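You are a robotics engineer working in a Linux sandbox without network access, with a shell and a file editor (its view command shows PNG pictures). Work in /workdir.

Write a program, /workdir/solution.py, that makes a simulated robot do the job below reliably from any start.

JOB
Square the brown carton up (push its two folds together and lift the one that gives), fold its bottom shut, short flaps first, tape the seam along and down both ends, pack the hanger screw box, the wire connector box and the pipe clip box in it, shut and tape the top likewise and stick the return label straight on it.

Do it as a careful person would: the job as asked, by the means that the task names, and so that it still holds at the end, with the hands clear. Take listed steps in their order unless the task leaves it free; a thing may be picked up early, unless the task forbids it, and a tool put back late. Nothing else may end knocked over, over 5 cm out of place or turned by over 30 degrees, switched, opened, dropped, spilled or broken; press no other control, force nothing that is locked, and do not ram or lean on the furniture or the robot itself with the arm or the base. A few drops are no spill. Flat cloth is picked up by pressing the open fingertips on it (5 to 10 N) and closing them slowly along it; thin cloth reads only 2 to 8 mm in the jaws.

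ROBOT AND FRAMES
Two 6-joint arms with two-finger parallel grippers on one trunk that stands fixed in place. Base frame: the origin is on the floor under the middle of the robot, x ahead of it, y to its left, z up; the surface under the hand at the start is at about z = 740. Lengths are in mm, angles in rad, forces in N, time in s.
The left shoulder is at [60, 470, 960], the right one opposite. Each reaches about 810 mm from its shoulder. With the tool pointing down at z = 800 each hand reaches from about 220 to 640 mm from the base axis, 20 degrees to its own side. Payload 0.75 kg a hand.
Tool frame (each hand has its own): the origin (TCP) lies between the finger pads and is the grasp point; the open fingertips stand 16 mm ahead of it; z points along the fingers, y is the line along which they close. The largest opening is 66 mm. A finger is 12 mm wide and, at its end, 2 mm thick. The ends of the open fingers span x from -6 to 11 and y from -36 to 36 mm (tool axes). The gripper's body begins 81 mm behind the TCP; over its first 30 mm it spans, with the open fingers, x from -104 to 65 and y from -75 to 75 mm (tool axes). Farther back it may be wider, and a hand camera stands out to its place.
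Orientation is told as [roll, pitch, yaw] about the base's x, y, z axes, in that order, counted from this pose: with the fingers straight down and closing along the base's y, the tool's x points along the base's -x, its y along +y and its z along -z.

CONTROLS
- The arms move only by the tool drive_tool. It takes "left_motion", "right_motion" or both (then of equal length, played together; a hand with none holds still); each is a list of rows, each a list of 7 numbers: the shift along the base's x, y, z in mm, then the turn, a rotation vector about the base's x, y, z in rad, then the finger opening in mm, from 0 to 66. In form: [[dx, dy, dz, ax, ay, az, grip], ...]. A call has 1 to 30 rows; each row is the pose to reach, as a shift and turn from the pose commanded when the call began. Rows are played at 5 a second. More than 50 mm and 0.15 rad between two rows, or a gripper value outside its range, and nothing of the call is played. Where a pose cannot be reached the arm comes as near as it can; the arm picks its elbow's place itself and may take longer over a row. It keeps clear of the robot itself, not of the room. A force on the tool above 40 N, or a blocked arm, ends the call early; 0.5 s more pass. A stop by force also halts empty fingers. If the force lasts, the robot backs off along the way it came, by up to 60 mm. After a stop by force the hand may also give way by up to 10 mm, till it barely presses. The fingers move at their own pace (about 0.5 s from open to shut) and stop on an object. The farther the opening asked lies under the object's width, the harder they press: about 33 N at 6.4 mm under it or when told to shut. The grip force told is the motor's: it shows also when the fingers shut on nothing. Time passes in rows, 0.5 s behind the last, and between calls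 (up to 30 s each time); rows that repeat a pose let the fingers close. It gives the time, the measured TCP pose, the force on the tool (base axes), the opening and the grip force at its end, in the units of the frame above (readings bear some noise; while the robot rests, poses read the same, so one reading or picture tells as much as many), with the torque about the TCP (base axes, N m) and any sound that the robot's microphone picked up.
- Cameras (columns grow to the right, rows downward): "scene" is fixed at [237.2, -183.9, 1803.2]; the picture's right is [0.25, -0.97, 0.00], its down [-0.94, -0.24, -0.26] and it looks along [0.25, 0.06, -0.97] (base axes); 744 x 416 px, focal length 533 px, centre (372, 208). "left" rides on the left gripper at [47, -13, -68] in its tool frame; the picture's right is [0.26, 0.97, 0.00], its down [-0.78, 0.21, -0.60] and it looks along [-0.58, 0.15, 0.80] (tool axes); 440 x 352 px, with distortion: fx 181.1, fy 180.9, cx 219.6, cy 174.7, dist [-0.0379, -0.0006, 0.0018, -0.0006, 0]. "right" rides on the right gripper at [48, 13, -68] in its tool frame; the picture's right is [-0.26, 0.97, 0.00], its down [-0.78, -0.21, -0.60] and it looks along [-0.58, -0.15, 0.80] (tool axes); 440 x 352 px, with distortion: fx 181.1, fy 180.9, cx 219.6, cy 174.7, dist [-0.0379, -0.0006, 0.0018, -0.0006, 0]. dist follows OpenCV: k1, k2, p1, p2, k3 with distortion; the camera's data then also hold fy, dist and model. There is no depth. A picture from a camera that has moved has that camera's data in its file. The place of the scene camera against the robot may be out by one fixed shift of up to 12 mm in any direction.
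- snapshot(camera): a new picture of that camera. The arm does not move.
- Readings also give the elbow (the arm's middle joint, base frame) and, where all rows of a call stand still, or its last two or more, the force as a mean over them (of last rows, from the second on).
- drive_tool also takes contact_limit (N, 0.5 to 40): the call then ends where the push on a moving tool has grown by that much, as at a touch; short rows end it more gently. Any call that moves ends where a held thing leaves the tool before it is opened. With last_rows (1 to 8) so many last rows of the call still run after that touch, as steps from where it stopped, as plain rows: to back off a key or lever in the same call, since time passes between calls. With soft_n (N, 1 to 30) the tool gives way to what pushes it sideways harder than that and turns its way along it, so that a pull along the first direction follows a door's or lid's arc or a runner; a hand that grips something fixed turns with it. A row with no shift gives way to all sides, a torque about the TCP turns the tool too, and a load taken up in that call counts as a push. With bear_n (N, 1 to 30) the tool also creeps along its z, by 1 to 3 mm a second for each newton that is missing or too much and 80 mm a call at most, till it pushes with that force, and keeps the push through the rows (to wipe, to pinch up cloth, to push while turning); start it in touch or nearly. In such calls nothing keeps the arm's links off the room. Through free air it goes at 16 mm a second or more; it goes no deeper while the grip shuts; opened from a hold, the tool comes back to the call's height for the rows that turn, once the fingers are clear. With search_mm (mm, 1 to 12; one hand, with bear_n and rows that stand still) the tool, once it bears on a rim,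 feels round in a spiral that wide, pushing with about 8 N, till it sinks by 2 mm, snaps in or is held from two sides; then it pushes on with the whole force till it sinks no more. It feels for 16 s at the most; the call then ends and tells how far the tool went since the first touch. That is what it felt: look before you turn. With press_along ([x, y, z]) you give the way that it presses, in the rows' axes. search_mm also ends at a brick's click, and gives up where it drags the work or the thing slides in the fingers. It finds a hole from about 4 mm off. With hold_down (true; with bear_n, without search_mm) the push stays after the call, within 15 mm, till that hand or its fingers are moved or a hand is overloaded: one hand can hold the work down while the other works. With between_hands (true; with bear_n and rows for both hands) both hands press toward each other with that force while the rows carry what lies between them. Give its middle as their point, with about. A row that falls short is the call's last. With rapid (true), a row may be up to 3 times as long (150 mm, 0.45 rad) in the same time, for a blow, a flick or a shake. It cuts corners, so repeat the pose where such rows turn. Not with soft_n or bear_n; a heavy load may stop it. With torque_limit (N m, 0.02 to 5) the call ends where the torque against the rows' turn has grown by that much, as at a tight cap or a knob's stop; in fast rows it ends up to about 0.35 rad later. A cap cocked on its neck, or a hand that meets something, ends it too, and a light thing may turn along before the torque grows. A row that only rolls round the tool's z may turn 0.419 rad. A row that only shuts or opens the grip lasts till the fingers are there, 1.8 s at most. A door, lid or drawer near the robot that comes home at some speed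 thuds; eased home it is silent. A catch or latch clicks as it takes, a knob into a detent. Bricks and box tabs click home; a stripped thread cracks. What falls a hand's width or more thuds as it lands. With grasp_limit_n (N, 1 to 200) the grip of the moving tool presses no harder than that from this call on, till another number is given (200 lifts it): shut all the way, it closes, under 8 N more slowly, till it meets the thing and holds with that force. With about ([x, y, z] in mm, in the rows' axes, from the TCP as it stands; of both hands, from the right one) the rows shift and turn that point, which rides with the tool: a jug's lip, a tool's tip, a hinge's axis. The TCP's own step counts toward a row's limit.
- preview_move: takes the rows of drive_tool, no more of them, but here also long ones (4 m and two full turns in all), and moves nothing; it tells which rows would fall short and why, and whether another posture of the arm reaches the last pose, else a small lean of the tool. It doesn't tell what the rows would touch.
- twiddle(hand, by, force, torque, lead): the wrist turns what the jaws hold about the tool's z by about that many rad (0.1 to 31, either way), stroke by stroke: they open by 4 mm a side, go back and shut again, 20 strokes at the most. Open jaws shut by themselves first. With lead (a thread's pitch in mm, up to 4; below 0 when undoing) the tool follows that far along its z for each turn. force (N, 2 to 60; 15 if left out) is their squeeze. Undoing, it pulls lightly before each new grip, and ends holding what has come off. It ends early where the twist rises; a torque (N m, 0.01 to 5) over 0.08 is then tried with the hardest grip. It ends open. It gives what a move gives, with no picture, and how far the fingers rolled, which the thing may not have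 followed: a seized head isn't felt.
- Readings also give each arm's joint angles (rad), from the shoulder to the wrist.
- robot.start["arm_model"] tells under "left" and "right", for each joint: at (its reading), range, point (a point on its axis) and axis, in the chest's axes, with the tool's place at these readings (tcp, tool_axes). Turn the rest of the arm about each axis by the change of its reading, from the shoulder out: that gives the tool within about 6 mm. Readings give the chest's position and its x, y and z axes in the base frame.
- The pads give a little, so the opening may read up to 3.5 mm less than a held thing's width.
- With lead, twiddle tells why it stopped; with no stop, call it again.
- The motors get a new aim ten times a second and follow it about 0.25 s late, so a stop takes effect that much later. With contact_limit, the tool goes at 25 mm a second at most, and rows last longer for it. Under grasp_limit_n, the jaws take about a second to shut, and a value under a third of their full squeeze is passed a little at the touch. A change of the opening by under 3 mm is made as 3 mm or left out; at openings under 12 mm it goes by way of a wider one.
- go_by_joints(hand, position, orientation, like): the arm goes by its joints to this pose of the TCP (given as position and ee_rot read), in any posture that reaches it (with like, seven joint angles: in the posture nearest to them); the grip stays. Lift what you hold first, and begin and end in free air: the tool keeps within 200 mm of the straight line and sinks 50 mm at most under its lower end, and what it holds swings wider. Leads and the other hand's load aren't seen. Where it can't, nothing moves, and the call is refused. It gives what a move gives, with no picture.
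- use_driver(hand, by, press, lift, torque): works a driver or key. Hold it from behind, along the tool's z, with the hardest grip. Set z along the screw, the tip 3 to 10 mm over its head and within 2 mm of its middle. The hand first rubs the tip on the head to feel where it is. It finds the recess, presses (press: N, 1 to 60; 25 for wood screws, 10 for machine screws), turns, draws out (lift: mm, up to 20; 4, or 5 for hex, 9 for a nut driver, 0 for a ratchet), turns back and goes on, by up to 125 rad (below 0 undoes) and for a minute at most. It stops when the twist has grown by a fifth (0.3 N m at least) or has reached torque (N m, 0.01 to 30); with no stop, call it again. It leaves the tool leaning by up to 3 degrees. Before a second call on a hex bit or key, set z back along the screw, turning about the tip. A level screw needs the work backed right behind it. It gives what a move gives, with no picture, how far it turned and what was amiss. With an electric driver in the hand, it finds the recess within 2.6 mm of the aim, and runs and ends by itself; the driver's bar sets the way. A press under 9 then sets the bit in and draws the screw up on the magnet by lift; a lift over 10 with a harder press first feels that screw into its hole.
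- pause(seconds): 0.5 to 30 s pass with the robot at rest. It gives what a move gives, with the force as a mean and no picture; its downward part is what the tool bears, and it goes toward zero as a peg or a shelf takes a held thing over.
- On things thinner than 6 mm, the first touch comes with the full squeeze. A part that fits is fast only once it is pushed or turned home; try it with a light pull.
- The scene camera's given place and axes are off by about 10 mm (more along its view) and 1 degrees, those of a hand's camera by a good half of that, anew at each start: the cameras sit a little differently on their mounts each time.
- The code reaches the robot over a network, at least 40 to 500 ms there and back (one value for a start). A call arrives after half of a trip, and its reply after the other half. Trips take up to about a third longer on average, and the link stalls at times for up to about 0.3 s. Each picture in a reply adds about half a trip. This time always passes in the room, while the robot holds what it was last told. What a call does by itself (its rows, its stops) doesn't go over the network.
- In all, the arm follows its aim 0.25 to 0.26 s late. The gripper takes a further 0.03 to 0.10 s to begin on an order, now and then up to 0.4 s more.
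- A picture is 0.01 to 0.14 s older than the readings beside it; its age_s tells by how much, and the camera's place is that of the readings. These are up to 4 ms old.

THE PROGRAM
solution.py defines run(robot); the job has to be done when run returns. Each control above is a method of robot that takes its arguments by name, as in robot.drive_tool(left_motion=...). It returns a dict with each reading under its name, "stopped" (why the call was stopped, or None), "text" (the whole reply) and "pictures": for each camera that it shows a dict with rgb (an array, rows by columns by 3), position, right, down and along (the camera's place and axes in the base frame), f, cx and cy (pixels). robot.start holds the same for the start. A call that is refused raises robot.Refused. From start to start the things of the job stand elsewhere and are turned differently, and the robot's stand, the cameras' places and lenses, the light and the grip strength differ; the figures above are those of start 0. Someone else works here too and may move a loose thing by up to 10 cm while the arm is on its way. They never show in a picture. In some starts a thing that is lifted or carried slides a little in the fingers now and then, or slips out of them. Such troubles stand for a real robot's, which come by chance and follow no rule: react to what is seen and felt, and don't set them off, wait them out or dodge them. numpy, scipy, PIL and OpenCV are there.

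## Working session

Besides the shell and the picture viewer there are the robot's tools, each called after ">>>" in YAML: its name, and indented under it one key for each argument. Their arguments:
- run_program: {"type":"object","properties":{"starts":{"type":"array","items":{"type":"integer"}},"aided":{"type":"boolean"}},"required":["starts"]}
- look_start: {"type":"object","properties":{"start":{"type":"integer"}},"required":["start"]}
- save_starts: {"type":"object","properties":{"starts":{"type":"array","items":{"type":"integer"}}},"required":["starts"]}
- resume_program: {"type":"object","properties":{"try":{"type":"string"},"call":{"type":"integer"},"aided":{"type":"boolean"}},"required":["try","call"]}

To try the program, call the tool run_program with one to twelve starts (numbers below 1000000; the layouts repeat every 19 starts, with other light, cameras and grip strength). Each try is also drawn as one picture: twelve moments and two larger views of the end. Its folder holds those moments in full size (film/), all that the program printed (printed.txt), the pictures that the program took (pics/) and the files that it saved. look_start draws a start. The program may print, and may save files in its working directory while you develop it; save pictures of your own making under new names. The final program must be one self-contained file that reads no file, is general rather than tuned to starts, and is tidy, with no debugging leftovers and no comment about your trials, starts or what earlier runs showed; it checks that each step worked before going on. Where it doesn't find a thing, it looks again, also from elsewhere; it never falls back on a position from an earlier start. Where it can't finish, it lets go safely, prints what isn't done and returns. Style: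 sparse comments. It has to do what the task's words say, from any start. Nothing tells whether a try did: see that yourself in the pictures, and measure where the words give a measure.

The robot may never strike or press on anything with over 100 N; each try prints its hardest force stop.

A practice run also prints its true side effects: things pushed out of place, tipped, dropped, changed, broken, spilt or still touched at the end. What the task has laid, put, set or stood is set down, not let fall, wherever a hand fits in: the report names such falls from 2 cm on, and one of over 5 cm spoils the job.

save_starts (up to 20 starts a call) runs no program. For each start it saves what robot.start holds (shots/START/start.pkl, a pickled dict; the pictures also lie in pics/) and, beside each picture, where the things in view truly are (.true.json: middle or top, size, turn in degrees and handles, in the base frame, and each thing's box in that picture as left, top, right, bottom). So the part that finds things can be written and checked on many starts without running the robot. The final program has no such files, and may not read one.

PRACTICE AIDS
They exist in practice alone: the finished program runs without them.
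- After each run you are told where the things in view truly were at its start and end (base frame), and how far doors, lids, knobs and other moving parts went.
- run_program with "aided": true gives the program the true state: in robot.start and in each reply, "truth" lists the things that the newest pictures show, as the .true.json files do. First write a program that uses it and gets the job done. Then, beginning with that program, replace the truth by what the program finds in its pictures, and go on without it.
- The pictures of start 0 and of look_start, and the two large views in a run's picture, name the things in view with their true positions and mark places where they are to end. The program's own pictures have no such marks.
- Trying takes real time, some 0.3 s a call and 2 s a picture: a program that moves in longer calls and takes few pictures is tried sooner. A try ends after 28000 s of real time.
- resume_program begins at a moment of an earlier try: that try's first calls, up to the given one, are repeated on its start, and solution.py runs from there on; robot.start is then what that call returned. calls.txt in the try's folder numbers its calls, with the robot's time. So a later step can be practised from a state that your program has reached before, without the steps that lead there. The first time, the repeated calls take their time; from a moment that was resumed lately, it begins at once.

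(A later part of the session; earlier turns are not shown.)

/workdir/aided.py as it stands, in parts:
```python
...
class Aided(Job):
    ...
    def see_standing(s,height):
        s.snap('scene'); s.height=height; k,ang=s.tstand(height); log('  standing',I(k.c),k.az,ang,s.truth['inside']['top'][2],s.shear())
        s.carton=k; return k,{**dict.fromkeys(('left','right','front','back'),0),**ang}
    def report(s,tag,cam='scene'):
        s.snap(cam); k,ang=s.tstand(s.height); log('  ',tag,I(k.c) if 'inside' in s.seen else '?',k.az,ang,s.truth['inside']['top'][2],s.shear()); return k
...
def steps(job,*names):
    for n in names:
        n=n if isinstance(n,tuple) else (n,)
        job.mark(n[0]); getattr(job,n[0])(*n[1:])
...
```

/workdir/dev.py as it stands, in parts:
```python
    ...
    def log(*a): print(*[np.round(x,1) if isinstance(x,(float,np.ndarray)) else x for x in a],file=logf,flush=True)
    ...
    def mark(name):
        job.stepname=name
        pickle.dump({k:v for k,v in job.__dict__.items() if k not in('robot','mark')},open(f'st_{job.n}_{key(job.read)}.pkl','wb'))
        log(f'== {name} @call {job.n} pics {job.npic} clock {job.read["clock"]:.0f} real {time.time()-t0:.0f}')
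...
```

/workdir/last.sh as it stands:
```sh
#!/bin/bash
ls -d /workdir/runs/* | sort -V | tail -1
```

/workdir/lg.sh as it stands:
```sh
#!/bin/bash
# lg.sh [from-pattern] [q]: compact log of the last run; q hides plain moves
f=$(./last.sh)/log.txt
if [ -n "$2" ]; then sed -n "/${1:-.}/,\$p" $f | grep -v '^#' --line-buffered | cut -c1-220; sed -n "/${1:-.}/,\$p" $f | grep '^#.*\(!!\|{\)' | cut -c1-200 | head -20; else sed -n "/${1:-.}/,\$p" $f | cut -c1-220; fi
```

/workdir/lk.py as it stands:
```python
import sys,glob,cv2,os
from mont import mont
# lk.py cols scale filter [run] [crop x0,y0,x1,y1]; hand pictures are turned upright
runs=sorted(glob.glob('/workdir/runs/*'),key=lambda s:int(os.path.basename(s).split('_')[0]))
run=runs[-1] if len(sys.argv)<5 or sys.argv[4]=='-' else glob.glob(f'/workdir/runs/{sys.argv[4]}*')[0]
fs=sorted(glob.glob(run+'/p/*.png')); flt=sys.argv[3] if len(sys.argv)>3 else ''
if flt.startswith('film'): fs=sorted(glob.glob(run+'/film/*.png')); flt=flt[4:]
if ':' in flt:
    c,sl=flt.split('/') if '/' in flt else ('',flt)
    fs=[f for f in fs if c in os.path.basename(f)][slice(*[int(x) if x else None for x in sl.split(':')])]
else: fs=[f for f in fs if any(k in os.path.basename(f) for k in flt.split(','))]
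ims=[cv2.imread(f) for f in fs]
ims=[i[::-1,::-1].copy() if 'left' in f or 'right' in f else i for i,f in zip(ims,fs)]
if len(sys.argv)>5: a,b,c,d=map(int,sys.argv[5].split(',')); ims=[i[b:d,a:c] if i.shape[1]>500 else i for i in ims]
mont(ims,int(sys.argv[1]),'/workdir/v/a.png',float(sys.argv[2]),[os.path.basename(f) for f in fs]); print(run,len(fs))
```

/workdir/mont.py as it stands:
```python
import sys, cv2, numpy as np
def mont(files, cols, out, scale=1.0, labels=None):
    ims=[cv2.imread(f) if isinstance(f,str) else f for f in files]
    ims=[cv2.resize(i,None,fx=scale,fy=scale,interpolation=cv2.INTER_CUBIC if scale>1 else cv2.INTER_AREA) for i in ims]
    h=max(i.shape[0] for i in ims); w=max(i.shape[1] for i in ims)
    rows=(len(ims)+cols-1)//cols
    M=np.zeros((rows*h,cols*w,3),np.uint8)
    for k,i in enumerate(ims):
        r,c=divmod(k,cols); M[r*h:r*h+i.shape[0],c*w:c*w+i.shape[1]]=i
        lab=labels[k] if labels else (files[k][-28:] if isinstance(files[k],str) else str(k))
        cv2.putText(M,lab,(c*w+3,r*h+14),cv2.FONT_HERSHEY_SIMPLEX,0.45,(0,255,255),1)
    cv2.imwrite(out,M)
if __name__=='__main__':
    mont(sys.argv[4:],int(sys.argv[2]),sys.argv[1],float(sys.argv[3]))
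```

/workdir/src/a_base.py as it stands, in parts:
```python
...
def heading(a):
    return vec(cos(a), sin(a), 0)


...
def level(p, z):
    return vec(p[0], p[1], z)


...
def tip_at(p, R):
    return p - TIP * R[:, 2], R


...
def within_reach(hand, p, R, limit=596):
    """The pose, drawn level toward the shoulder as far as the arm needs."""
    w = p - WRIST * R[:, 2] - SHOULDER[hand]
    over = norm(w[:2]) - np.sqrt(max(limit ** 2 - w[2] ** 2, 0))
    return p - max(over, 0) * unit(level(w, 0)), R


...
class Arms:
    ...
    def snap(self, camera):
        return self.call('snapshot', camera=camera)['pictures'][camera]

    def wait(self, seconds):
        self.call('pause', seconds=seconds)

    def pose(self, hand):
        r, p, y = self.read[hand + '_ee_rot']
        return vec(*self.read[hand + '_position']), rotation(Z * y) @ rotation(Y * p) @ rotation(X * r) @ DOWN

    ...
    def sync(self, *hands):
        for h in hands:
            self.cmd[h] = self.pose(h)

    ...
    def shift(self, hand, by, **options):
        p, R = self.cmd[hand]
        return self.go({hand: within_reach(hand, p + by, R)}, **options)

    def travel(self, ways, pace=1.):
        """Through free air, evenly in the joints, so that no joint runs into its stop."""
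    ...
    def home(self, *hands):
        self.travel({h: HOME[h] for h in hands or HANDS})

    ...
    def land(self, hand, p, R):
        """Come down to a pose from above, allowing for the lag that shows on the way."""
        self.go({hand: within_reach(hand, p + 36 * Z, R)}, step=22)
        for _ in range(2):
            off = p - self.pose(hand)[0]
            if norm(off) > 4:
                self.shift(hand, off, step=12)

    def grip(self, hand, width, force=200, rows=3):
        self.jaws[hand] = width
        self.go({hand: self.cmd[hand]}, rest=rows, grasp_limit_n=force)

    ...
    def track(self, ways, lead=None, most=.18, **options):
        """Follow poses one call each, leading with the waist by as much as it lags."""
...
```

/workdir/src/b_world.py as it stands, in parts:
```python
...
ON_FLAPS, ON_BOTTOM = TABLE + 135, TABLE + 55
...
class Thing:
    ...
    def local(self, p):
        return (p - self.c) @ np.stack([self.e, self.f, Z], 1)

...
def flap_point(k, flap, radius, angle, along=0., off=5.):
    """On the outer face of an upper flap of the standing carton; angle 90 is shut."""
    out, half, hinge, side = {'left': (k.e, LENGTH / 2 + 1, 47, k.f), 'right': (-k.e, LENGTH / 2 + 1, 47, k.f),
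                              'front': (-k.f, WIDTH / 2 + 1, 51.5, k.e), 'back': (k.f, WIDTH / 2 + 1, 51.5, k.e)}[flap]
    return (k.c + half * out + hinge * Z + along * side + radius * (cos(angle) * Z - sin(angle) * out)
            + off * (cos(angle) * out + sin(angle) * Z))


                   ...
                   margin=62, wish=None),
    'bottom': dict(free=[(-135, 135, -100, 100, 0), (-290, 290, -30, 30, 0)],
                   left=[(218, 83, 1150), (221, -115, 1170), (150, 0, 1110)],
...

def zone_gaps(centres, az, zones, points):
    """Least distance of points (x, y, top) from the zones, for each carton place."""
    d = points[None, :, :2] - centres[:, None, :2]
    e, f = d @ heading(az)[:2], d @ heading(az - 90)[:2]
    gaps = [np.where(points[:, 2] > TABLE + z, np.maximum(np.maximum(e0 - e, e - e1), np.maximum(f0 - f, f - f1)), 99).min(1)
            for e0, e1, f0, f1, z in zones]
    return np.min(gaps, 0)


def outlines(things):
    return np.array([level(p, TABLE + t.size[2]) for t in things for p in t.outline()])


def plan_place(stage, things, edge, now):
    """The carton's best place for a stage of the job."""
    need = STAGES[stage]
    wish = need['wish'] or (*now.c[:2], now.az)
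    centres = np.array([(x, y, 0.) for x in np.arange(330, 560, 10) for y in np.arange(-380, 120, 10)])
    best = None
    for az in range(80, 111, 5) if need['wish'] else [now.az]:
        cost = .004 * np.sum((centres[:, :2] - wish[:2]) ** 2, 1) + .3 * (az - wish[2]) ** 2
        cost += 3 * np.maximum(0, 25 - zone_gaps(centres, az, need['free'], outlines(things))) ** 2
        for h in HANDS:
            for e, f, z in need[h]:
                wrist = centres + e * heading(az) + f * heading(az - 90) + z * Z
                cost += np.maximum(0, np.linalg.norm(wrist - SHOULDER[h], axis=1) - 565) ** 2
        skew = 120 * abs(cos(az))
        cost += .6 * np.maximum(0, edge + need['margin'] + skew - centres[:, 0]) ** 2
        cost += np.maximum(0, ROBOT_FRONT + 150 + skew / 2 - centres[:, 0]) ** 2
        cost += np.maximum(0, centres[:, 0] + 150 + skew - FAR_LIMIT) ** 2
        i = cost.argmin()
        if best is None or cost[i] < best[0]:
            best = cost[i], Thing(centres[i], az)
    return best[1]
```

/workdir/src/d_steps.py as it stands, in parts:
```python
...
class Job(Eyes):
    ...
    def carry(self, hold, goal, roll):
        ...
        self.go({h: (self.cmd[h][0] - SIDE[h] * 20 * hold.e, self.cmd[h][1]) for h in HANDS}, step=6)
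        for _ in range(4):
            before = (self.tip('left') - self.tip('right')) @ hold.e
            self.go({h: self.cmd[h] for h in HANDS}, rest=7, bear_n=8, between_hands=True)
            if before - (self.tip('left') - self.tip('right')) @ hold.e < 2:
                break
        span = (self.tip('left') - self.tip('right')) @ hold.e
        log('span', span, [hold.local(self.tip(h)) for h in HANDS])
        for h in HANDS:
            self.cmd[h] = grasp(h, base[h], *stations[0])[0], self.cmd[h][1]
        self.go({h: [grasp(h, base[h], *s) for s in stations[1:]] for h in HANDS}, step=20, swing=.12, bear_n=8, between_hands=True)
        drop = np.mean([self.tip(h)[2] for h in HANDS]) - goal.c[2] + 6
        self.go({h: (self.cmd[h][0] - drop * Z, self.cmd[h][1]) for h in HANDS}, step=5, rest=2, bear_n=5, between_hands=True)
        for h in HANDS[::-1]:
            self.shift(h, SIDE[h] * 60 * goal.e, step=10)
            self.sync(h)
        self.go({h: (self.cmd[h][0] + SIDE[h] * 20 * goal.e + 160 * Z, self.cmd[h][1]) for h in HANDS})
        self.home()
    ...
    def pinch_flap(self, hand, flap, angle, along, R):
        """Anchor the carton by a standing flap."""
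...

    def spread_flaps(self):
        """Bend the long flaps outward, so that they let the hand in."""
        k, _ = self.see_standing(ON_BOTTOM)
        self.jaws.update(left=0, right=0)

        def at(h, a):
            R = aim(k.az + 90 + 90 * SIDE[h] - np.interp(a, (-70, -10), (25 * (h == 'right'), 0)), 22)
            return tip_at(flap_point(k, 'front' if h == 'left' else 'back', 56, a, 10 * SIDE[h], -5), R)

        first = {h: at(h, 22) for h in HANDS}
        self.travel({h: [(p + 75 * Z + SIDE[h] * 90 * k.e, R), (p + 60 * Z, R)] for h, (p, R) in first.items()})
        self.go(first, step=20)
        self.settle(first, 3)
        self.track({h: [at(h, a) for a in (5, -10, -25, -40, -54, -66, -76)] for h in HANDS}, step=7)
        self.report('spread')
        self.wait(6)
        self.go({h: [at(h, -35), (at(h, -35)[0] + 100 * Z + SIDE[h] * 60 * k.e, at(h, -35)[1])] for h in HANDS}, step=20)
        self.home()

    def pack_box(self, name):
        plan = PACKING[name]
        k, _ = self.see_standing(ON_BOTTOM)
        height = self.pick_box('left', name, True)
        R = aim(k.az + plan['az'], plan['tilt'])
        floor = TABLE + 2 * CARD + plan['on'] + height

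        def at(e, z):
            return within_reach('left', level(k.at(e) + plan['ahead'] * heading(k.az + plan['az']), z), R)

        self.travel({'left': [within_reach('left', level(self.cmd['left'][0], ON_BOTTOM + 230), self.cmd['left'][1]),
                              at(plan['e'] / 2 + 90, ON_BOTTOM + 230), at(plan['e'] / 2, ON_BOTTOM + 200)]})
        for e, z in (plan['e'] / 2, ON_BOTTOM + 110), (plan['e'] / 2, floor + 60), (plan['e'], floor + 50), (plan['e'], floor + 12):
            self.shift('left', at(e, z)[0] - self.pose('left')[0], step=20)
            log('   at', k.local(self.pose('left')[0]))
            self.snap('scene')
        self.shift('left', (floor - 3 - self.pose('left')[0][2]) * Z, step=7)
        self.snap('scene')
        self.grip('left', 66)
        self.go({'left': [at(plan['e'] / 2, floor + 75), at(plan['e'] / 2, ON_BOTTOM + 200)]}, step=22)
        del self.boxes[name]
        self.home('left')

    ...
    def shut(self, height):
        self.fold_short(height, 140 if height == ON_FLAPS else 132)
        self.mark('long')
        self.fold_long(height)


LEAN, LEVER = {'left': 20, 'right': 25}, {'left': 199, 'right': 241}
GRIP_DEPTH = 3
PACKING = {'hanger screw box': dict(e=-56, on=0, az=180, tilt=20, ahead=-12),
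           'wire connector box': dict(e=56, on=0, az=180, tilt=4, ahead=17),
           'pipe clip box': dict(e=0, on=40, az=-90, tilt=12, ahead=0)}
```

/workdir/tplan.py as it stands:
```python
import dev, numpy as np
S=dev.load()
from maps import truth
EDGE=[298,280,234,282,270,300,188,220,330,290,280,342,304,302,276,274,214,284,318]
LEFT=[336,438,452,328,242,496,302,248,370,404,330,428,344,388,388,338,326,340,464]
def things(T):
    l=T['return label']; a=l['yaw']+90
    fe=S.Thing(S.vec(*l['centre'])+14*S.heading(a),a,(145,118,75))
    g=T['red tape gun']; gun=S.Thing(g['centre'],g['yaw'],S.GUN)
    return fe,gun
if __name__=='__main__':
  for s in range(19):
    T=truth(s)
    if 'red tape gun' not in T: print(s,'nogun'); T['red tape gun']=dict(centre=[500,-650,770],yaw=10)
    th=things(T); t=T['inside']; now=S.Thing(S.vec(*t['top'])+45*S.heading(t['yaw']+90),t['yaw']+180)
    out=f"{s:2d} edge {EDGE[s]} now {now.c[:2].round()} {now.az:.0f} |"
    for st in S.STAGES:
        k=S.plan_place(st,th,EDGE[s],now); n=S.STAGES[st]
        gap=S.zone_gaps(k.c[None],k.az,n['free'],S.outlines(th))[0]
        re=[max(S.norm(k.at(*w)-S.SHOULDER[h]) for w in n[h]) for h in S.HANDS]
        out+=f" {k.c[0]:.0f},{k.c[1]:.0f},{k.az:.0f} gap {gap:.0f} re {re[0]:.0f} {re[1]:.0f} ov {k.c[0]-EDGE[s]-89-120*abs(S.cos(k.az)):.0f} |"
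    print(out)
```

```bash
cd /workdir; python3 tplan.py; cat maps.py; python3 - <<'E'
import cv2
from mont import mont
mont([cv2.imread(f'shots/{s}/pics/000_scene.png') for s in (8,14,9,12,6,7)],2,'v/a.png',1.0,['8','14','9','12','6','7'])
E
```

```text
0 nogun
 0 edge 298 now [ 513. -283.] 90 | 390,-140,90 gap 26 re 461 432 ov 3 | 400,-70,90 gap 57 re 565 532 ov 13 | 390,-30,90 gap 67 re 563 527 ov 3 |
1 nogun
 1 edge 280 now [ 456. -157.] 75 | 360,-140,75 gap 25 re 502 398 ov -40 | 390,-70,90 gap 61 re 557 525 ov 21 | 380,-40,90 gap 64 re 565 514 ov 11 |
2 nogun
 2 edge 234 now [ 447. -212.] 85 | 340,30,85 gap 21 re 346 520 ov 7 | 370,-70,90 gap 30 re 542 511 ov 47 | 370,-40,90 gap 30 re 559 506 ov 47 |
3 nogun
 3 edge 282 now [ 561. -323.] 96 | 390,-140,96 gap 26 re 440 438 ov 6 | 390,-70,90 gap 63 re 557 525 ov 19 | 380,-40,90 gap 73 re 565 514 ov 9 |
4 nogun
 4 edge 270 now [ 453. -374.] 87 | 350,-140,87 gap 24 re 444 400 ov -15 | 380,-70,90 gap 40 re 550 518 ov 21 | 380,-40,90 gap 40 re 565 514 ov 21 |
5 nogun
 5 edge 300 now [ 520. -165.] 90 | 400,-140,90 gap 24 re 468 440 ov 11 | 400,-70,90 gap 62 re 565 532 ov 11 | 400,-20,90 gap 62 re 562 541 ov 11 |
 6 edge 188 now [ 381. -303.] 98 | 330,-200,98 gap -9 re 447 381 ov 36 | 350,50,80 gap 22 re 502 566 ov 52 | 350,60,90 gap 22 re 476 567 ov 73 |
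7 nogun
 7 edge 220 now [ 491. -387.] 108 | 330,-170,108 gap 4 re 407 433 ov -16 | 360,-70,90 gap 25 re 535 504 ov 51 | 360,-50,90 gap 25 re 562 493 ov 51 |
 8 edge 330 now [ 449. -309.] 101 | 350,-250,101 gap 11 re 494 440 ov -92 | 360,-70,90 gap 7 re 535 504 ov -59 | 360,-50,90 gap 7 re 562 493 ov -59 |
9 nogun
 9 edge 290 now [ 461. -229.] 94 | 350,-140,94 gap 25 re 420 406 ov -37 | 390,-110,95 gap 23 re 564 510 ov 1 | 370,-40,90 gap 30 re 559 506 ov -9 |
10 edge 280 now [ 556. -252.] 85 | 350,70,85 gap 19 re 349 558 ov -29 | 380,-70,90 gap 21 re 550 518 ov 11 | 370,-40,90 gap 31 re 559 506 ov 1 |
11 edge 342 now [ 452. -206.] 97 | 430,-80,97 gap 25 re 427 506 ov -16 | 430,-40,90 gap 49 re 571 572 ov -1 | 420,-10,90 gap 59 re 567 562 ov -11 |
12 edge 304 now [ 537. -283.] 77 | 360,80,77 gap 19 re 406 568 ov -60 | 390,-70,90 gap 22 re 557 525 ov -3 | 390,-30,90 gap 22 re 563 527 ov -3 |
13 nogun
13 edge 302 now [ 451. -238.] 95 | 380,-140,95 gap 25 re 437 429 ov -21 | 400,-70,90 gap 28 re 565 532 ov 9 | 400,-20,90 gap 28 re 562 541 ov 9 |
14 nogun
14 edge 276 now [ 450. -262.] 76 | 330,-290,76 gap -6 re 588 309 ov -64 | 340,-160,90 gap 18 re 581 438 ov -25 | 330,-80,95 gap 7 re 571 460 ov -45 |
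15 edge 274 now [ 418. -254.] 114 | 390,-130,114 gap 28 re 397 521 ov -22 | 380,-70,90 gap 85 re 550 518 ov 17 | 380,-40,90 gap 85 re 565 514 ov 17 |
16 nogun
16 edge 214 now [ 420. -265.] 90 | 330,-180,90 gap -6 re 451 362 ov 27 | 340,-70,90 gap 22 re 521 490 ov 37 | 340,-50,90 gap 22 re 552 479 ov 37 |
17 nogun
17 edge 284 now [ 511. -266.] 99 | 360,-150,99 gap 23 re 420 412 ov -32 | 380,-70,90 gap 32 re 550 518 ov 7 | 380,-40,90 gap 32 re 565 514 ov 7 |
18 nogun
18 edge 318 now [ 520. -165.] 90 | 400,-140,90 gap 24 re 468 440 ov -7 | 420,-40,90 gap 42 re 564 564 ov 13 | 410,-10,90 gap 52 re 561 555 ov 3 |
from lib import *
from mont import mont
def truth(s):
    T={}
    for c in ('scene','left','right'):
        for t in json.load(open(f'shots/{s}/pics/000_{c}.true.json'))['things']: T[t['name'].replace('brown carton ','')]=t
    return T
if __name__=='__main__':
    ims=[]
    for s in range(19):
        d=pickle.load(open(f'shots/{s}/start.pkl','rb'))
        im=topview(d['pictures']['scene'],745,150,850,-850,500,mm=4.3)[...,::-1].copy()
        f=lambda x,y:(int((500-y)/4.3),int((850-x)/4.3))
        for y in (470,-470): cv2.circle(im,f(60,y),int(600/4.3),(0,255,0),1)
        cv2.line(im,f(150,0),f(850,0),(255,0,0),1); cv2.line(im,f(400,500),f(400,-850),(255,0,0),1)
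        ims.append(im)
    mont(ims,4,'v/a.png',1,[str(s) for s in range(19)])
```

View /workdir/v/a.png

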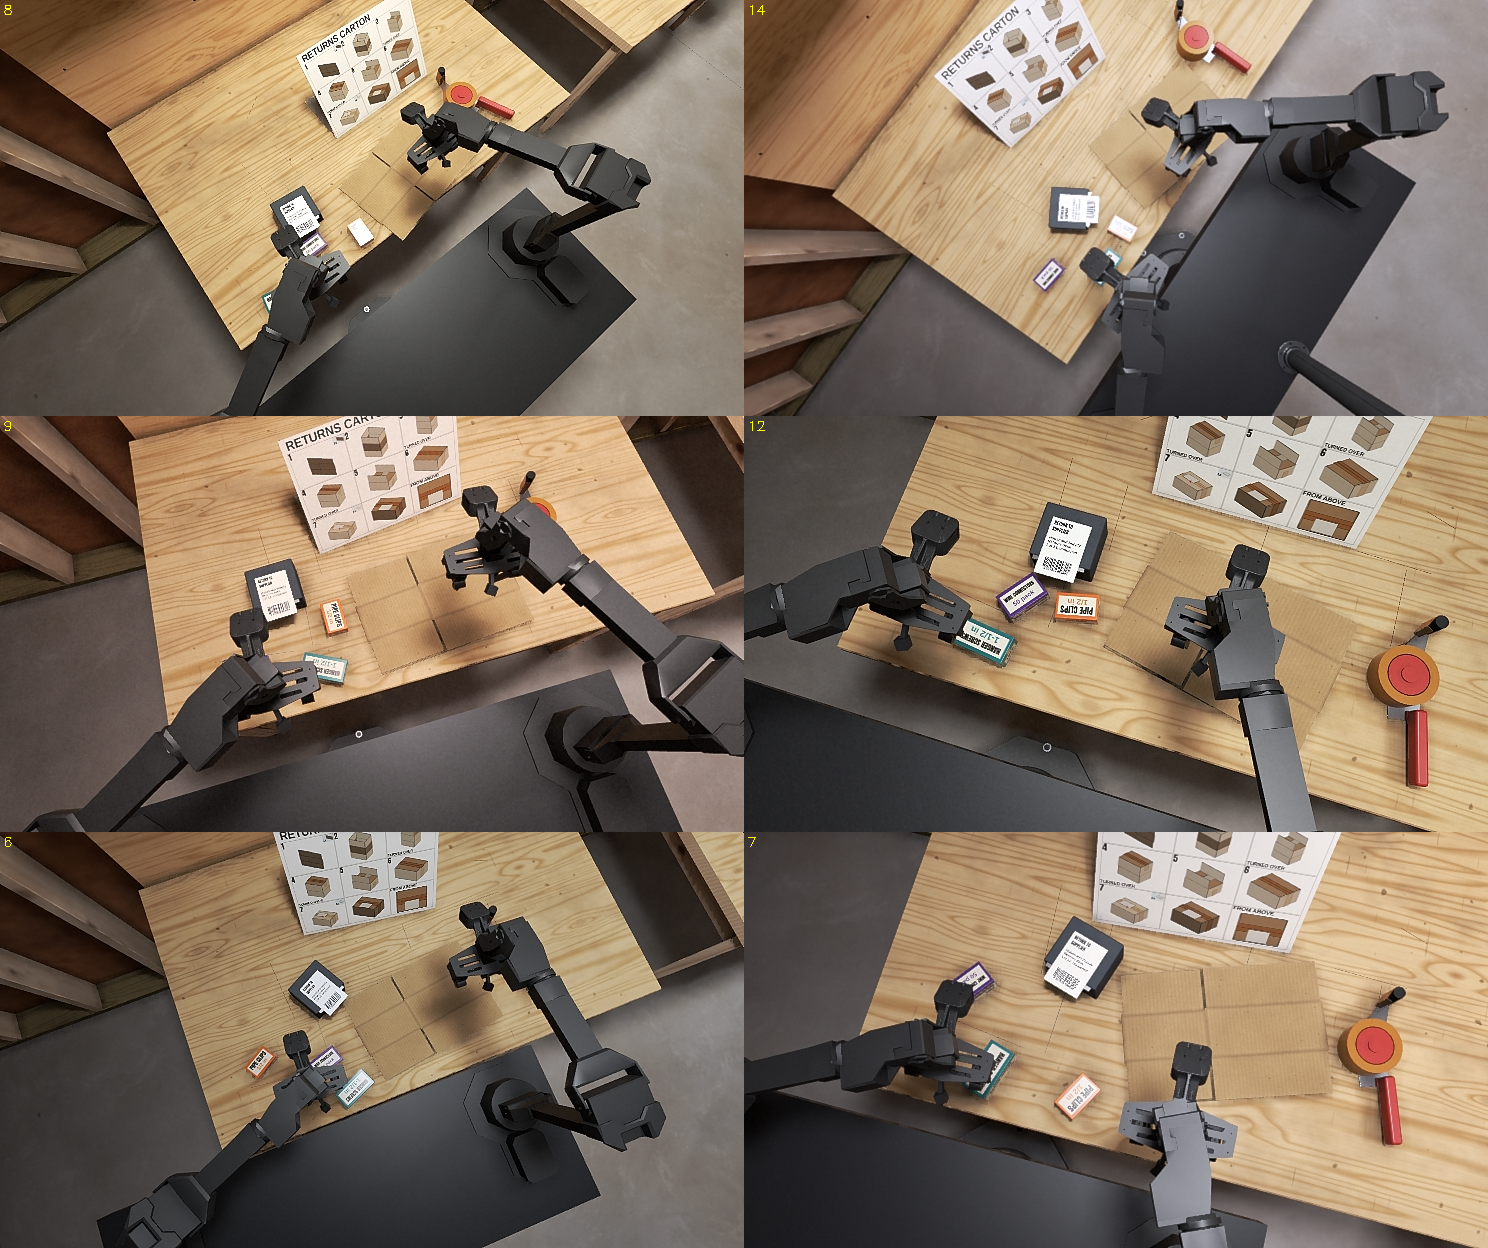

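```bash
cd /workdir; python3 - <<'E'
s=open('src/b_world.py').read()
a=s.index("    'bottom': dict("); b=s.index("def zone_gaps")
s=s[:a]+'''    'bottom': dict(free=[(-130, 130, -90, 90, 0), (-290, 290, -30, 30, 0)],
                   left=[(218, 83, 1150), (221, -115, 1170), (150, 0, 1110)],
                   right=[(-91, -87, 1180), (-87, 46, 1150), (-497, -164, 930), (-340, 0, 875)],
                   margin=108, wish=(395, -60, 90)),
    'top': dict(free=[(-130, 130, -90, 90, 0), (-280, 280, -35, 35, 0), (-400, 340, -45, 35, 45)],
                left=[(210, 100, 1040), (221, -115, 1090), (24, 0, 975), (0, -24, 1020), (90, 0, 1160)],
                right=[(-91, -87, 1100), (-87, 46, 1070), (-497, -164, 850), (-340, 0, 815)],
                margin=105, wish=(395, 0, 90)),
}


'''+s[b:]
a=s.index("        cost += 3 * np.maximum(0, 25"); b=s.index("        for h in HANDS:\n            for e, f, z")
s=s[:a]+'''        gap = zone_gaps(centres, az, need['free'], outlines(things))
        cost += .25 * np.maximum(0, 40 - gap) ** 2 + 12 * np.maximum(0, 15 - gap) ** 2
'''+s[b:]
s=s.replace("np.arange(330, 560, 10)","np.arange(330, 560, 5)")
open('src/b_world.py','w').write(s)

s=open('src/d_steps.py').read()
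a=s.index("    def spread_flaps("); b=s.index("    def pack_box(")
s=s[:a]+'''    def spread_flap(self):
        """Bend the far flap outward, so that it lets the hand in."""
        k, angles = self.see_standing(ON_BOTTOM)
        self.jaws['left'] = 0
        self.pinch_flap('right', 'front', angles['front'], 10, aim(k.az, 28))

        def at(a):
            return tip_at(flap_point(k, 'back', 54, a, 55, -5), aim(k.az + 180 + np.interp(a, (-60, 0), (22, 5)), 35))

        p, R = at(25)
        self.travel({'left': [(p + 80 * Z + 60 * k.e, R), (p + 60 * Z, R)]})
        self.land('left', p, R)
        self.track({'left': [at(a) for a in (5, -12, -28, -42, -54, -64, -70)]}, step=7)
        self.report('spread')
        self.wait(5)
        self.go({'left': [at(-35), (at(-35)[0] + 110 * Z + 60 * k.e, at(-35)[1])]}, step=20)
        self.sync('right')
        self.grip('right', 66)
        self.shift('right', 80 * Z, step=20)
        self.home()

'''+s[b:]
a=s.index("        def at(e, z):"); b=s.index("        del self.boxes[name]")
s=s[:a]+'''        def at(e, f, z):
            return within_reach('left', level(k.at(e, f) + plan['ahead'] * heading(k.az + plan['az']), z), R)

        e, f, top = plan['e'], plan['f'], ON_BOTTOM + 200
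        self.travel({'left': [within_reach('left', level(self.cmd['left'][0], top + 30), self.cmd['left'][1]),
                              at(e / 2 + 110, 18, top + 30), at(e / 2, 18, top)]})
        for station in (e / 2, 18, top - 100), (e / 2, (f + 18) / 2, floor + 65), (e, f, floor + 50), (e, f, floor + 12):
            self.shift('left', at(*station)[0] - self.pose('left')[0], step=20)
            log('   at', k.local(self.pose('left')[0]), k.local(at(*station)[0]))
        self.snap('scene')
        self.shift('left', (floor - 3 - self.pose('left')[0][2]) * Z, step=7)
        self.snap('scene')
        self.grip('left', 66)
        self.go({'left': [at(e / 2, 10, floor + 75), at(e / 2, 18, top)]}, step=22)
'''+s[b:]
s=s.replace("dict(e=-56, on=0, az=180, tilt=20, ahead=-12)","dict(e=-54, f=4, on=0, az=180, tilt=13, ahead=-22)").replace("dict(e=56, on=0, az=180, tilt=4, ahead=17)","dict(e=54, f=4, on=0, az=180, tilt=4, ahead=20)").replace("dict(e=0, on=40, az=-90, tilt=12, ahead=0)","dict(e=0, f=4, on=40, az=-90, tilt=12, ahead=14)")
s=s.replace("GRIP_DEPTH = 3","GRIP_DEPTH = 1")
open('src/d_steps.py','w').write(s)
E
python3 tplan.py | grep -v nogun
cat > cfg.py <<'E'
exec(open('/workdir/aided.py').read())
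def main(job):
    steps(job,'turn_over','spread_flap','pack'); job.mark('shut'); job.shut(ON_BOTTOM)
E
```

```text
 0 edge 298 now [ 513. -283.] 90 | 385,-130,90 gap 34 re 450 434 ov -2 | 405,-60,90 gap 62 re 563 542 ov 18 | 405,10,90 gap 62 re 564 565 ov 18 |
 1 edge 280 now [ 456. -157.] 75 | 365,-140,75 gap 21 re 505 401 ov -35 | 395,-60,90 gap 62 re 555 534 ov 26 | 390,0,90 gap 64 re 564 548 ov 21 |
 2 edge 234 now [ 447. -212.] 85 | 345,-160,85 gap 14 re 462 381 ov 12 | 370,-60,90 gap 40 re 537 517 ov 47 | 370,0,90 gap 40 re 553 534 ov 47 |
 3 edge 282 now [ 561. -323.] 96 | 380,-130,96 gap 35 re 426 436 ov -4 | 395,-60,90 gap 68 re 555 534 ov 24 | 390,0,90 gap 73 re 564 548 ov 19 |
 4 edge 270 now [ 453. -374.] 87 | 350,-140,87 gap 24 re 444 400 ov -15 | 390,-60,90 gap 40 re 551 531 ov 31 | 390,0,90 gap 40 re 564 548 ov 31 |
 5 edge 300 now [ 520. -165.] 90 | 385,-120,90 gap 38 re 444 440 ov -4 | 410,-50,90 gap 62 re 561 551 ov 21 | 405,10,90 gap 66 re 564 565 ov 16 |
 6 edge 188 now [ 381. -303.] 98 | 330,-200,98 gap -9 re 447 381 ov 36 | 355,40,80 gap 25 re 511 561 ov 57 | 350,60,90 gap 27 re 492 567 ov 73 |
 7 edge 220 now [ 491. -387.] 108 | 330,-170,108 gap 4 re 407 433 ov -16 | 355,-60,90 gap 40 re 526 507 ov 46 | 370,10,90 gap 39 re 545 542 ov 61 |
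 8 edge 330 now [ 449. -309.] 101 | 350,-240,101 gap 11 re 485 436 ov -92 | 365,-60,90 gap 12 re 533 513 ov -54 | 365,0,90 gap 12 re 551 531 ov -54 |
 9 edge 290 now [ 461. -229.] 94 | 355,-150,94 gap 21 re 431 403 ov -32 | 390,-80,90 gap 22 re 563 519 ov 11 | 385,0,90 gap 23 re 561 544 ov 6 |
10 edge 280 now [ 556. -252.] 85 | 350,20,85 gap 15 re 358 517 ov -29 | 385,-60,90 gap 26 re 548 527 ov 16 | 380,0,90 gap 31 re 559 541 ov 11 |
11 edge 342 now [ 452. -206.] 97 | 415,-60,97 gap 37 re 403 508 ov -31 | 430,-40,90 gap 59 re 571 572 ov -1 | 420,10,90 gap 69 re 573 576 ov -11 |
12 edge 304 now [ 537. -283.] 77 | 365,80,77 gap 14 re 410 571 ov -55 | 405,-60,90 gap 16 re 563 542 ov 12 | 400,10,90 gap 22 re 561 562 ov 7 |
13 edge 302 now [ 451. -238.] 95 | 370,-130,95 gap 35 re 423 428 ov -31 | 405,-60,90 gap 33 re 563 542 ov 14 | 405,10,90 gap 33 re 564 565 ov 14 |
14 edge 276 now [ 450. -262.] 76 | 330,-290,76 gap -6 re 588 309 ov -64 | 355,-150,90 gap 13 re 584 455 ov -10 | 330,0,90 gap 8 re 534 509 ov -35 |
15 edge 274 now [ 418. -254.] 114 | 385,-120,114 gap 36 re 386 515 ov -27 | 395,-60,90 gap 80 re 555 534 ov 32 | 390,0,90 gap 85 re 564 548 ov 27 |
16 edge 214 now [ 420. -265.] 90 | 330,-180,90 gap -6 re 451 362 ov 27 | 345,-60,90 gap 26 re 519 500 ov 42 | 345,0,90 gap 26 re 541 518 ov 42 |
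17 edge 284 now [ 511. -266.] 99 | 360,-150,99 gap 23 re 420 412 ov -32 | 390,-60,90 gap 32 re 551 531 ov 17 | 385,0,90 gap 36 re 561 544 ov 12 |
18 edge 318 now [ 520. -165.] 90 | 385,-120,90 gap 38 re 444 440 ov -22 | 425,-40,90 gap 46 re 568 568 ov 18 | 415,10,90 gap 56 re 570 572 ov 8 |
```

>>> resume_program:
  try: "074_start5"
  call: 298
  aided: true

```text
start 5: the program ran to its end; ended at 772 s after 168 calls; force stops 1, the hardest at 40 N; side effects: rt carton back top is still touched; picture: runs/079_start5/film.png
truly, at the start (base frame, mm): hanger screw box middle [398.0, 162.0, 760.0], turned 84.0 degrees; brown carton inside top [475.0, -165.0, 828.0], turned -90.0 degrees; wire connector box middle [503.0, 227.0, 760.0], turned -74.0 degrees; pipe clip box middle [512.0, 92.0, 758.0], turned 139.0 degrees; return label middle [620.0, 80.0, 815.0], turned -90.0 degrees; brown carton left bottom flap middle [430.0, -130.0, 749.0], turned to 0.0 degrees (shut 90.0, open 0.0); brown carton front bottom flap middle [426.0, -165.0, 742.0], turned to 0.0 degrees (shut 90.0, open 0.0); brown carton left wall middle [520.0, -130.0, 749.0], turned to 2.0 degrees (shut 90.0, open 0.0); brown carton back bottom flap middle [426.0, -335.0, 752.0], turned to 0.0 degrees (shut 90.0, open 0.0); brown carton back wall middle [520.0, -335.0, 752.0], turned to 178.0 degrees (shut 90.0, open 0.0); brown carton left top flap middle [610.0, -130.0, 749.0], turned to 0.0 degrees (shut 90.0, open 0.0); brown carton front top flap middle [614.0, -165.0, 742.0], turned to 0.0 degrees (shut 90.0, open 0.0); label feeder middle [646.0, 80.0, 777.0], turned -90.0 degrees; brown carton back top flap middle [614.0, -335.0, 752.0], turned to 0.0 degrees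 (shut 90.0, open 0.0)
truly, at the end (base frame, mm): brown carton middle [579.0, -120.0, 792.0], turned -114.0 degrees; hanger screw box middle [483.0, -122.0, 767.0], turned 68.0 degrees; brown carton inside top [499.0, -85.0, 748.0], turned -114.0 degrees; wire connector box middle [556.0, -41.0, 767.0], turned -119.0 degrees; pipe clip box middle [488.0, -25.0, 784.0], turned 146.0 degrees; return label middle [636.0, 63.0, 815.0], turned -77.0 degrees; brown carton back wall middle [419.0, -52.0, 792.0], turned to 91.0 degrees (shut 90.0, open 0.0); brown carton back top flap middle [422.0, -54.0, 886.0], turned to 4.9 degrees (shut 90.0, open 0.0); brown carton back bottom flap middle [458.0, -70.0, 742.0], turned to 90.0 degrees (shut 90.0, open 0.0); brown carton left top flap middle [533.0, -9.0, 861.0], turned to 60.0 degrees (shut 90.0, open 0.0); brown carton right top flap middle [466.0, -159.0, 850.0], turned to 76.1 degrees (shut 90.0, open 0.0); brown carton left bottom flap middle [531.0, -15.0, 745.0], turned to 89.7 degrees (shut 90.0, open 0.0); brown carton left wall middle [548.0, 25.0, 792.0], turned to 89.0 degrees (shut 90.0, open 0.0); brown carton right wall middle [449.0, -197.0, 792.0], turned to 89.0 degrees (shut 90.0, open 0.0); brown carton front bottom flap middle [539.0, -103.0, 742.0], turned to 90.0 degrees (shut 90.0, open 0.0); brown carton front top flap middle [604.0, -131.0, 876.0], turned to -40.3 degrees (shut 90.0, open 0.0)
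truly, parts that move: brown carton left bottom flap turns from 90 (shut) to 0 (open) degrees: 0 at the start, 0 to 90 on the way, 89.7 at the end; brown carton front bottom flap turns from 90 (shut) to 0 (open) degrees: 0 at the start, 0 to 90 on the way, 90 at the end; brown carton left wall turns from 90 (shut) to 0 (open) degrees: 2 at the start, 2 to 92.1 on the way, 89 at the end; brown carton back bottom flap turns from 90 (shut) to 0 (open) degrees: 0 at the start, 0 to 90.3 on the way, 90 at the end; brown carton back wall turns from 90 (shut) to 0 (open) degrees: 178 at the start, 87.9 to 178 on the way, 91 at the end; brown carton left top flap turns from 90 (shut) to 0 (open) degrees: 0 at the start, 0 to 100.7 on the way, 60 at the end; brown carton front top flap turns from 90 (shut) to 0 (open) degrees: 0 at the start, -74.6 to 0 on the way, -40.3 at the end; brown carton back top flap turns from 90 (shut) to 0 (open) degrees: 0 at the start, -1.4 to 11.3 on the way, 4.9 at the end
```

```bash
cd /workdir; ./lg.sh . q; ./lg.sh spread_flap | head -30; python3 lk.py 6 0.7 scene - 100,30,480,370
```

```text
== turn_over @call 298 pics 68 clock 476 real 0
  standing (406,-75,875) 93.0 {'right': 90.0, 'front': 90.0} 919.0 [92.1]
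base {'left': 300, 'right': 45}
span 250.0 [array([124.6,  10.4,   8.6]), array([-125.4,    8.6,    1.6])]
== spread_flap @call 313 pics 69 clock 515 real 40
  standing (398,-18,795) 98.0 {'left': 0.8, 'right': 1.0} 748.0 []
   spread ? 98.0 {'left': 0.8, 'right': 1.0, 'back': -43.2, 'front': -1.4} 748.0 [92.1]
== pack @call 335 pics 71 clock 557 real 89
== hanger screw box @call 335 pics 71 clock 557 real 89
  standing (408,-14,795) 98.0 {'left': 0.9, 'right': 1.0} 748.0 []
   at [ -4.1  20.4 105.9] [ -5.  18. 100.]
   at [-3.8 10.9 52.8] [-5.  11.  56.5]
   at [-30.3   1.2  38.9] [-32.    4.   41.5]
   at [-33.4   6.7  10.8] [-32.    4.    3.5]
== wire connector box @call 354 pics 75 clock 586 real 118
  standing (411,-24,795) 99.0 {'left': 0.9, 'right': 1.0} 748.0 []
   at [ 24.3  10.9 102. ] [ 20.2  10.7 100. ]
   at [11.2 11.  50.6] [ 8.9 10.  47.9]
   at [33.7 -3.3 16.3] [34.   4.  32.9]
   at [31.1  4.7 13.8] [34.   4.  -5.1]
== pipe clip box @call 376 pics 79 clock 618 real 158
  standing (398,-47,795) 104.0 {'right': 1.0} 748.0 [92.1]
   at [ 35.7  21.3 100.5] [ 31.4  21.6 100. ]
   at [30.4 15.4 95.1] [28.3 16.  94.8]
   at [25.   9.6 79.1] [23.5 10.8 79.8]
   at [18.4 10.8 46.6] [17.9 12.5 41.8]
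== shut @call 397 pics 83 clock 648 real 189
  standing (398,-47,795) 104.0 {'right': 1.0} 748.0 [92.1]
   deep ? 104.0 {'left': 100.1, 'right': 126.4, 'back': -40.8, 'front': -0.6} 748.0 [92.1]
== long @call 419 pics 85 clock 688 real 240
  standing (398,-47,795) 104.0 {'right': 76.3} 748.0 []
  swung 37.9 58.5
   back ? 104.0 {'left': 100.3, 'right': 76.3, 'back': -40.8, 'front': 0.8} 748.0 [92.1]
  swung 45.0 61.3
   front ? 104.0 {'left': 60.1, 'right': 77.1, 'back': -40.5, 'front': 4.8} 748.0 [89.8]
  standing (398,-47,795) 104.0 {'left': 60.1, 'right': 77.1, 'back': -40.5, 'front': 4.8} 748.0 [89.8]
   straddled (499,-85,795) 66.0 {'left': 60.0, 'right': 76.1, 'back': -40.3, 'front': 4.9} 748.0 [89.0]
[20.4 -4.8 34.6]
== end @call 466 pics 90 clock 771 real 374
#453 L(335,-2,888) lag(32,13,-9) F(-4,2,3) g9 !!stopped in row 11 (left hand): the force on the tool passed its limit 
#459 L(374,-18,889) lag(70,39,16) F(2,-3,-0) g66 !!stopped in row 3 (left hand): the arm was blocked (hand on something o
== spread_flap @call 313 pics 69 clock 515 real 40
  standing (398,-18,795) 98.0 {'left': 0.8, 'right': 1.0} 748.0 []
#315 R(314,-32,997) lag(-2,4,-4) F(-5,-7,-1) g66
#316 R(316,-29,969) lag(-3,2,-10) F(1,2,4) g66
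#317 R(315,-29,922) lag(-6,3,-10) F(1,1,4) g66
#318 R(315,-29,921) lag(-5,3,-9) F(-2,-3,3) g2
#319 R(315,-27,921) lag(-6,1,-8) F(0,-2,11) g2 bear8
#320 L(445,56,968) lag(2,-3,-2) F(-9,8,-2) g0
#321 L(448,55,950) lag(-2,-1,-7) F(2,-1,4) g0
#322 L(447,54,906) lag(-2,-1,-6) F(1,-1,4) g0
#323 L(461,57,915) lag(3,-1,-2) F(-11,8,0) g0
#324 L(473,56,914) lag(7,2,-0) F(-12,8,1) g0
#325 L(485,57,912) lag(12,8,-3) F(-14,7,3) g0
#326 L(495,56,908) lag(18,16,-5) F(-12,4,4) g0
#327 L(502,56,903) lag(24,23,-8) F(-16,6,7) g0
#328 L(512,58,898) lag(26,30,-10) F(-14,3,7) g0
#329 L(516,58,895) lag(29,35,-12) F(-15,2,8) g0
   spread ? 98.0 {'left': 0.8, 'right': 1.0, 'back': -43.2, 'front': -1.4} 748.0 [92.1]
#332 L(491,121,1003) lag(-1,-1,14) F(2,-1,-6) g0
#333 R(314,-28,911) lag(5,2,10) F(-2,-2,2) g66
#334 R(312,-30,971) lag(7,4,30) F(-0,0,-7) g66
#335 L(296,470,1099) lag(-6,0,-9) F(6,-0,3) g0 R(287,-470,1082) lag(3,-0,8) F(8,0,3) g66
== pack @call 335 pics 71 clock 557 real 89
== hanger screw box @call 335 pics 71 clock 557 real 89
  standing (408,-14,795) 98.0 {'left': 0.9, 'right': 1.0} 748.0 []
#337 L(390,330,844) lag(-2,0,-10) F(2,-0,4) g66
#338 L(388,330,835) lag(-2,1,-10) F(1,-0,4) g66
#340 L(386,332,807) lag(-3,-0,-10) F(2,-1,3) g66
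#341 L(386,332,779) lag(-3,-0,-10) F(2,-1,3) g66
#342 L(386,333,778) lag(-3,-1,-10) F(1,1,7) g55
/workdir/runs/079_start5 19
```

View /workdir/v/a.png

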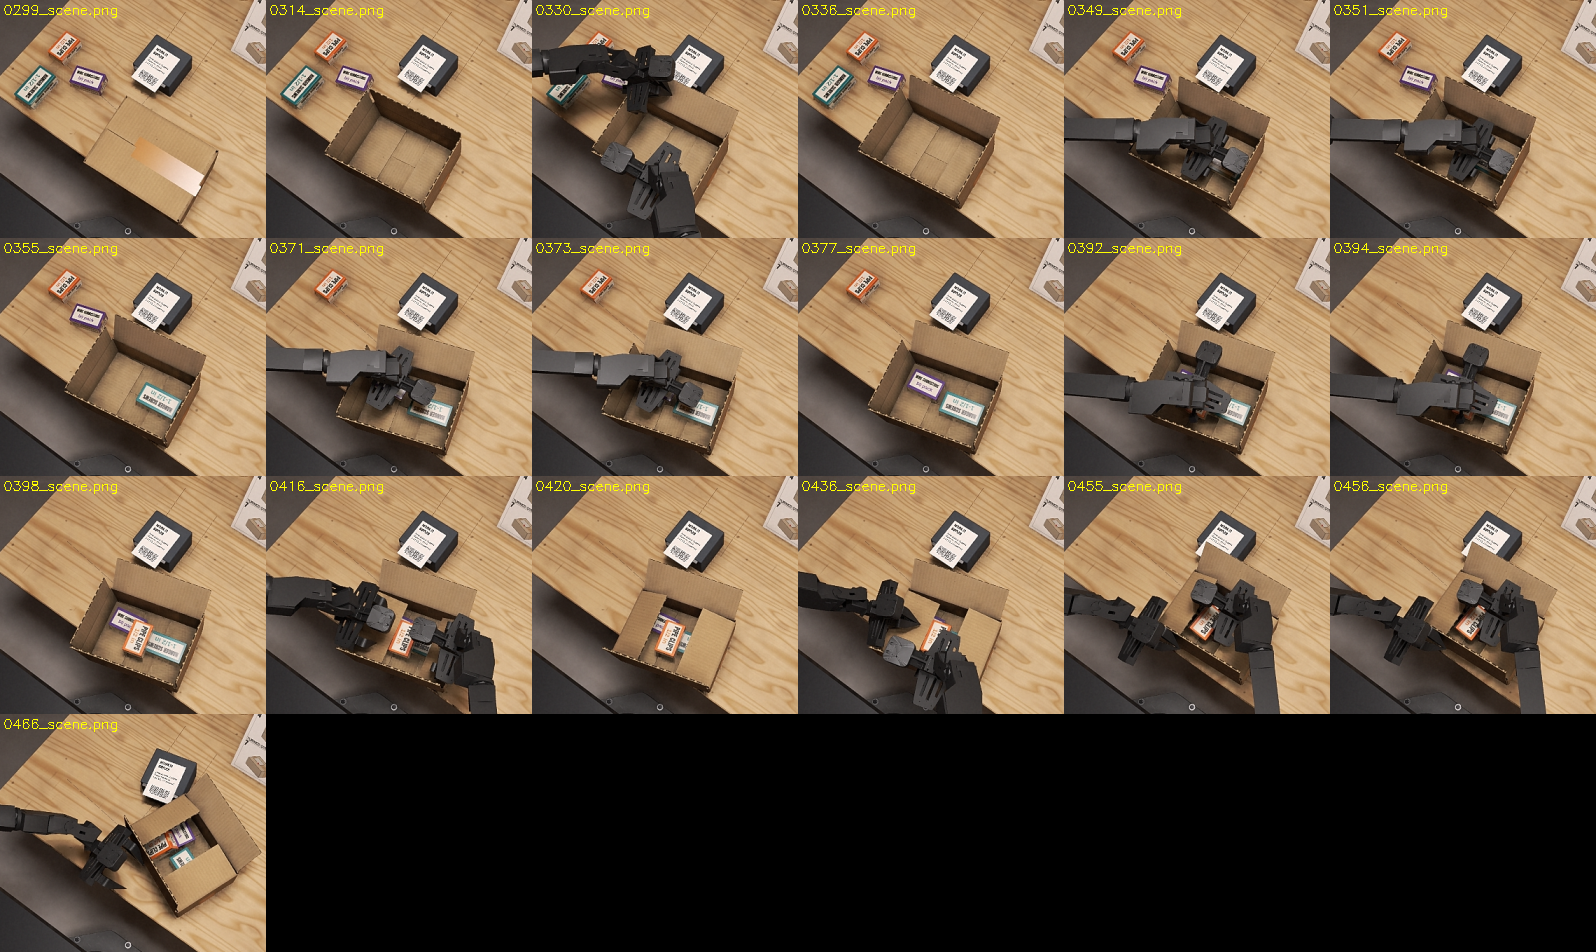

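```bash
cd /workdir; ./lg.sh "== hanger" | sed -n '8,75p'; python3 lk.py 3 1.6 0355,0371,0373,0377,0398,0416 - 180,100,460,330
```

```text
#343 L(377,336,835) lag(6,-5,4) F(4,0,-11) g54
#344 L(411,-0,989) lag(3,-0,6) F(-15,15,-9) g54
#345 L(429,-15,901) lag(0,-2,-0) F(-1,2,-0) g54
   at [ -4.1  20.4 105.9] [ -5.  18. 100.]
#346 L(419,-16,848) lag(1,-3,4) F(3,-4,-2) g54
   at [-3.8 10.9 52.8] [-5.  11.  56.5]
#347 L(413,-44,834) lag(4,-4,6) F(-16,20,-4) g54
   at [-30.3   1.2  38.9] [-32.    4.   41.5]
#348 L(419,-46,806) lag(1,-3,-1) F(-6,10,3) g54
   at [-33.4   6.7  10.8] [-32.    4.    3.5]
#350 L(422,-46,790) lag(-2,-3,-8) F(5,-6,8) g54
#352 L(421,-46,788) lag(-1,-3,-6) F(10,-13,-1) g66
#353 L(415,-0,991) lag(-1,-0,4) F(-10,11,-5) g66
#354 L(295,469,1097) lag(-5,1,-7) F(6,-0,4) g66
== wire connector box @call 354 pics 75 clock 586 real 118
  standing (411,-24,795) 99.0 {'left': 0.9, 'right': 1.0} 748.0 []
#356 L(510,208,844) lag(-1,0,-10) F(2,-2,3) g66
#357 L(508,208,833) lag(-1,-0,-9) F(2,-2,4) g66
#359 L(516,208,818) lag(-9,-1,-20) F(-2,2,12) g66
#360 L(514,211,808) lag(-14,-4,-21) F(9,-2,13) g66
#361 L(511,214,804) lag(-17,-11,-18) F(10,0,12) g66
#362 L(504,213,770) lag(-10,-9,-12) F(3,2,8) g66
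#363 L(504,212,770) lag(-5,-13,-3) F(-4,5,3) g66
#364 L(504,211,770) lag(-6,-12,-3) F(-2,4,2) g51
#365 L(493,203,823) lag(6,-4,14) F(1,-1,-8) g51
#366 L(398,22,994) lag(0,1,1) F(-11,14,-6) g51
#367 L(418,2,897) lag(1,-3,-1) F(-13,16,-2) g51
   at [ 24.3  10.9 102. ] [ 20.2  10.7 100. ]
#368 L(420,-11,846) lag(-2,-3,-3) F(-5,8,1) g51
   at [11.2 11.  50.6] [ 8.9 10.  47.9]
#369 L(402,9,811) lag(6,-2,13) F(14,-20,-3) g51
   at [33.7 -3.3 16.3] [34.   4.  32.9]
#370 L(411,8,809) lag(4,1,-6) F(-2,2,4) g51
   at [31.1  4.7 13.8] [34.   4.  -5.1]
#372 L(413,5,784) lag(2,4,-14) F(0,-2,9) g51
#374 L(412,3,783) lag(3,5,-14) F(-4,4,1) g66
#375 L(400,22,979) lag(-1,1,16) F(2,-3,-4) g66
#376 L(294,468,1099) lag(-4,2,-9) F(6,0,5) g66
== pipe clip box @call 376 pics 79 clock 618 real 158
  standing (398,-47,795) 104.0 {'right': 1.0} 748.0 [92.1]
#378 L(561,344,839) lag(-2,0,-9) F(1,-0,4) g66
#379 L(558,346,826) lag(-1,0,-5) F(5,-1,2) g66
#381 L(554,347,803) lag(2,-2,-5) F(-7,2,4) g66
#382 L(560,345,802) lag(-1,-2,-4) F(4,-1,2) g66
#383 L(555,346,797) lag(1,-3,1) F(8,-2,-1) g66
#384 L(556,344,777) lag(0,-1,-7) F(2,0,3) g66
#385 L(556,344,777) lag(0,-1,-6) F(3,-2,5) g49
#386 L(549,346,828) lag(7,-3,13) F(0,-0,-8) g49
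#387 L(394,17,995) lag(-0,-2,-0) F(-10,15,-6) g49
#388 L(410,-7,896) lag(1,-5,-1) F(-11,16,-2) g49
   at [ 35.7  21.3 100.5] [ 31.4  21.6 100. ]
#389 L(406,-14,890) lag(-1,-3,-1) F(-12,19,-3) g49
   at [30.4 15.4 95.1] [28.3 16.  94.8]
#390 L(401,-20,874) lag(-0,-2,-0) F(-11,17,-2) g49
   at [25.   9.6 79.1] [23.5 10.8 79.8]
#391 L(404,-26,842) lag(1,-1,-5) F(2,-1,3) g49
   at [18.4 10.8 46.6] [17.9 12.5 41.8]
#393 L(405,-28,826) lag(-0,0,-9) F(6,-13,11) g49
#395 L(405,-28,826) lag(-0,0,-9) F(6,-10,2) g66
#396 L(394,14,980) lag(-0,1,15) F(1,-2,-5) g66
#397 L(294,469,1100) lag(-4,1,-10) F(6,-0,4) g66
== shut @call 397 pics 83 clock 648 real 189
  standing (398,-47,795) 104.0 {'right': 1.0} 748.0 [92.1]
#399 L(351,151,949) lag(-2,-1,-8) F(-0,1,4) g66 R(438,-247,928) lag(9,4,13) F(-9,-4,-0) g66
#400 L(357,109,914) lag(3,-3,-4) F(-6,5,0) g66 R(432,-202,902) lag(4,2,10) F(-0,-0,4) g66
#401 L(363,104,914) lag(-1,-1,-7) F(0,-0,4) g66 R(433,-199,902) lag(7,2,19) F(7,3,-0) g66
#402 L(358,105,910) lag(1,1,-7) F(2,-3,4) g66 R(434,-200,904) lag(10,3,26) F(0,1,-7) g66
#403 L(364,93,920) lag(-0,-3,-3) F(-7,7,-1) g66 R(424,-187,904) lag(8,3,13) F(-2,-1,-0) g66
/workdir/runs/079_start5 6
```

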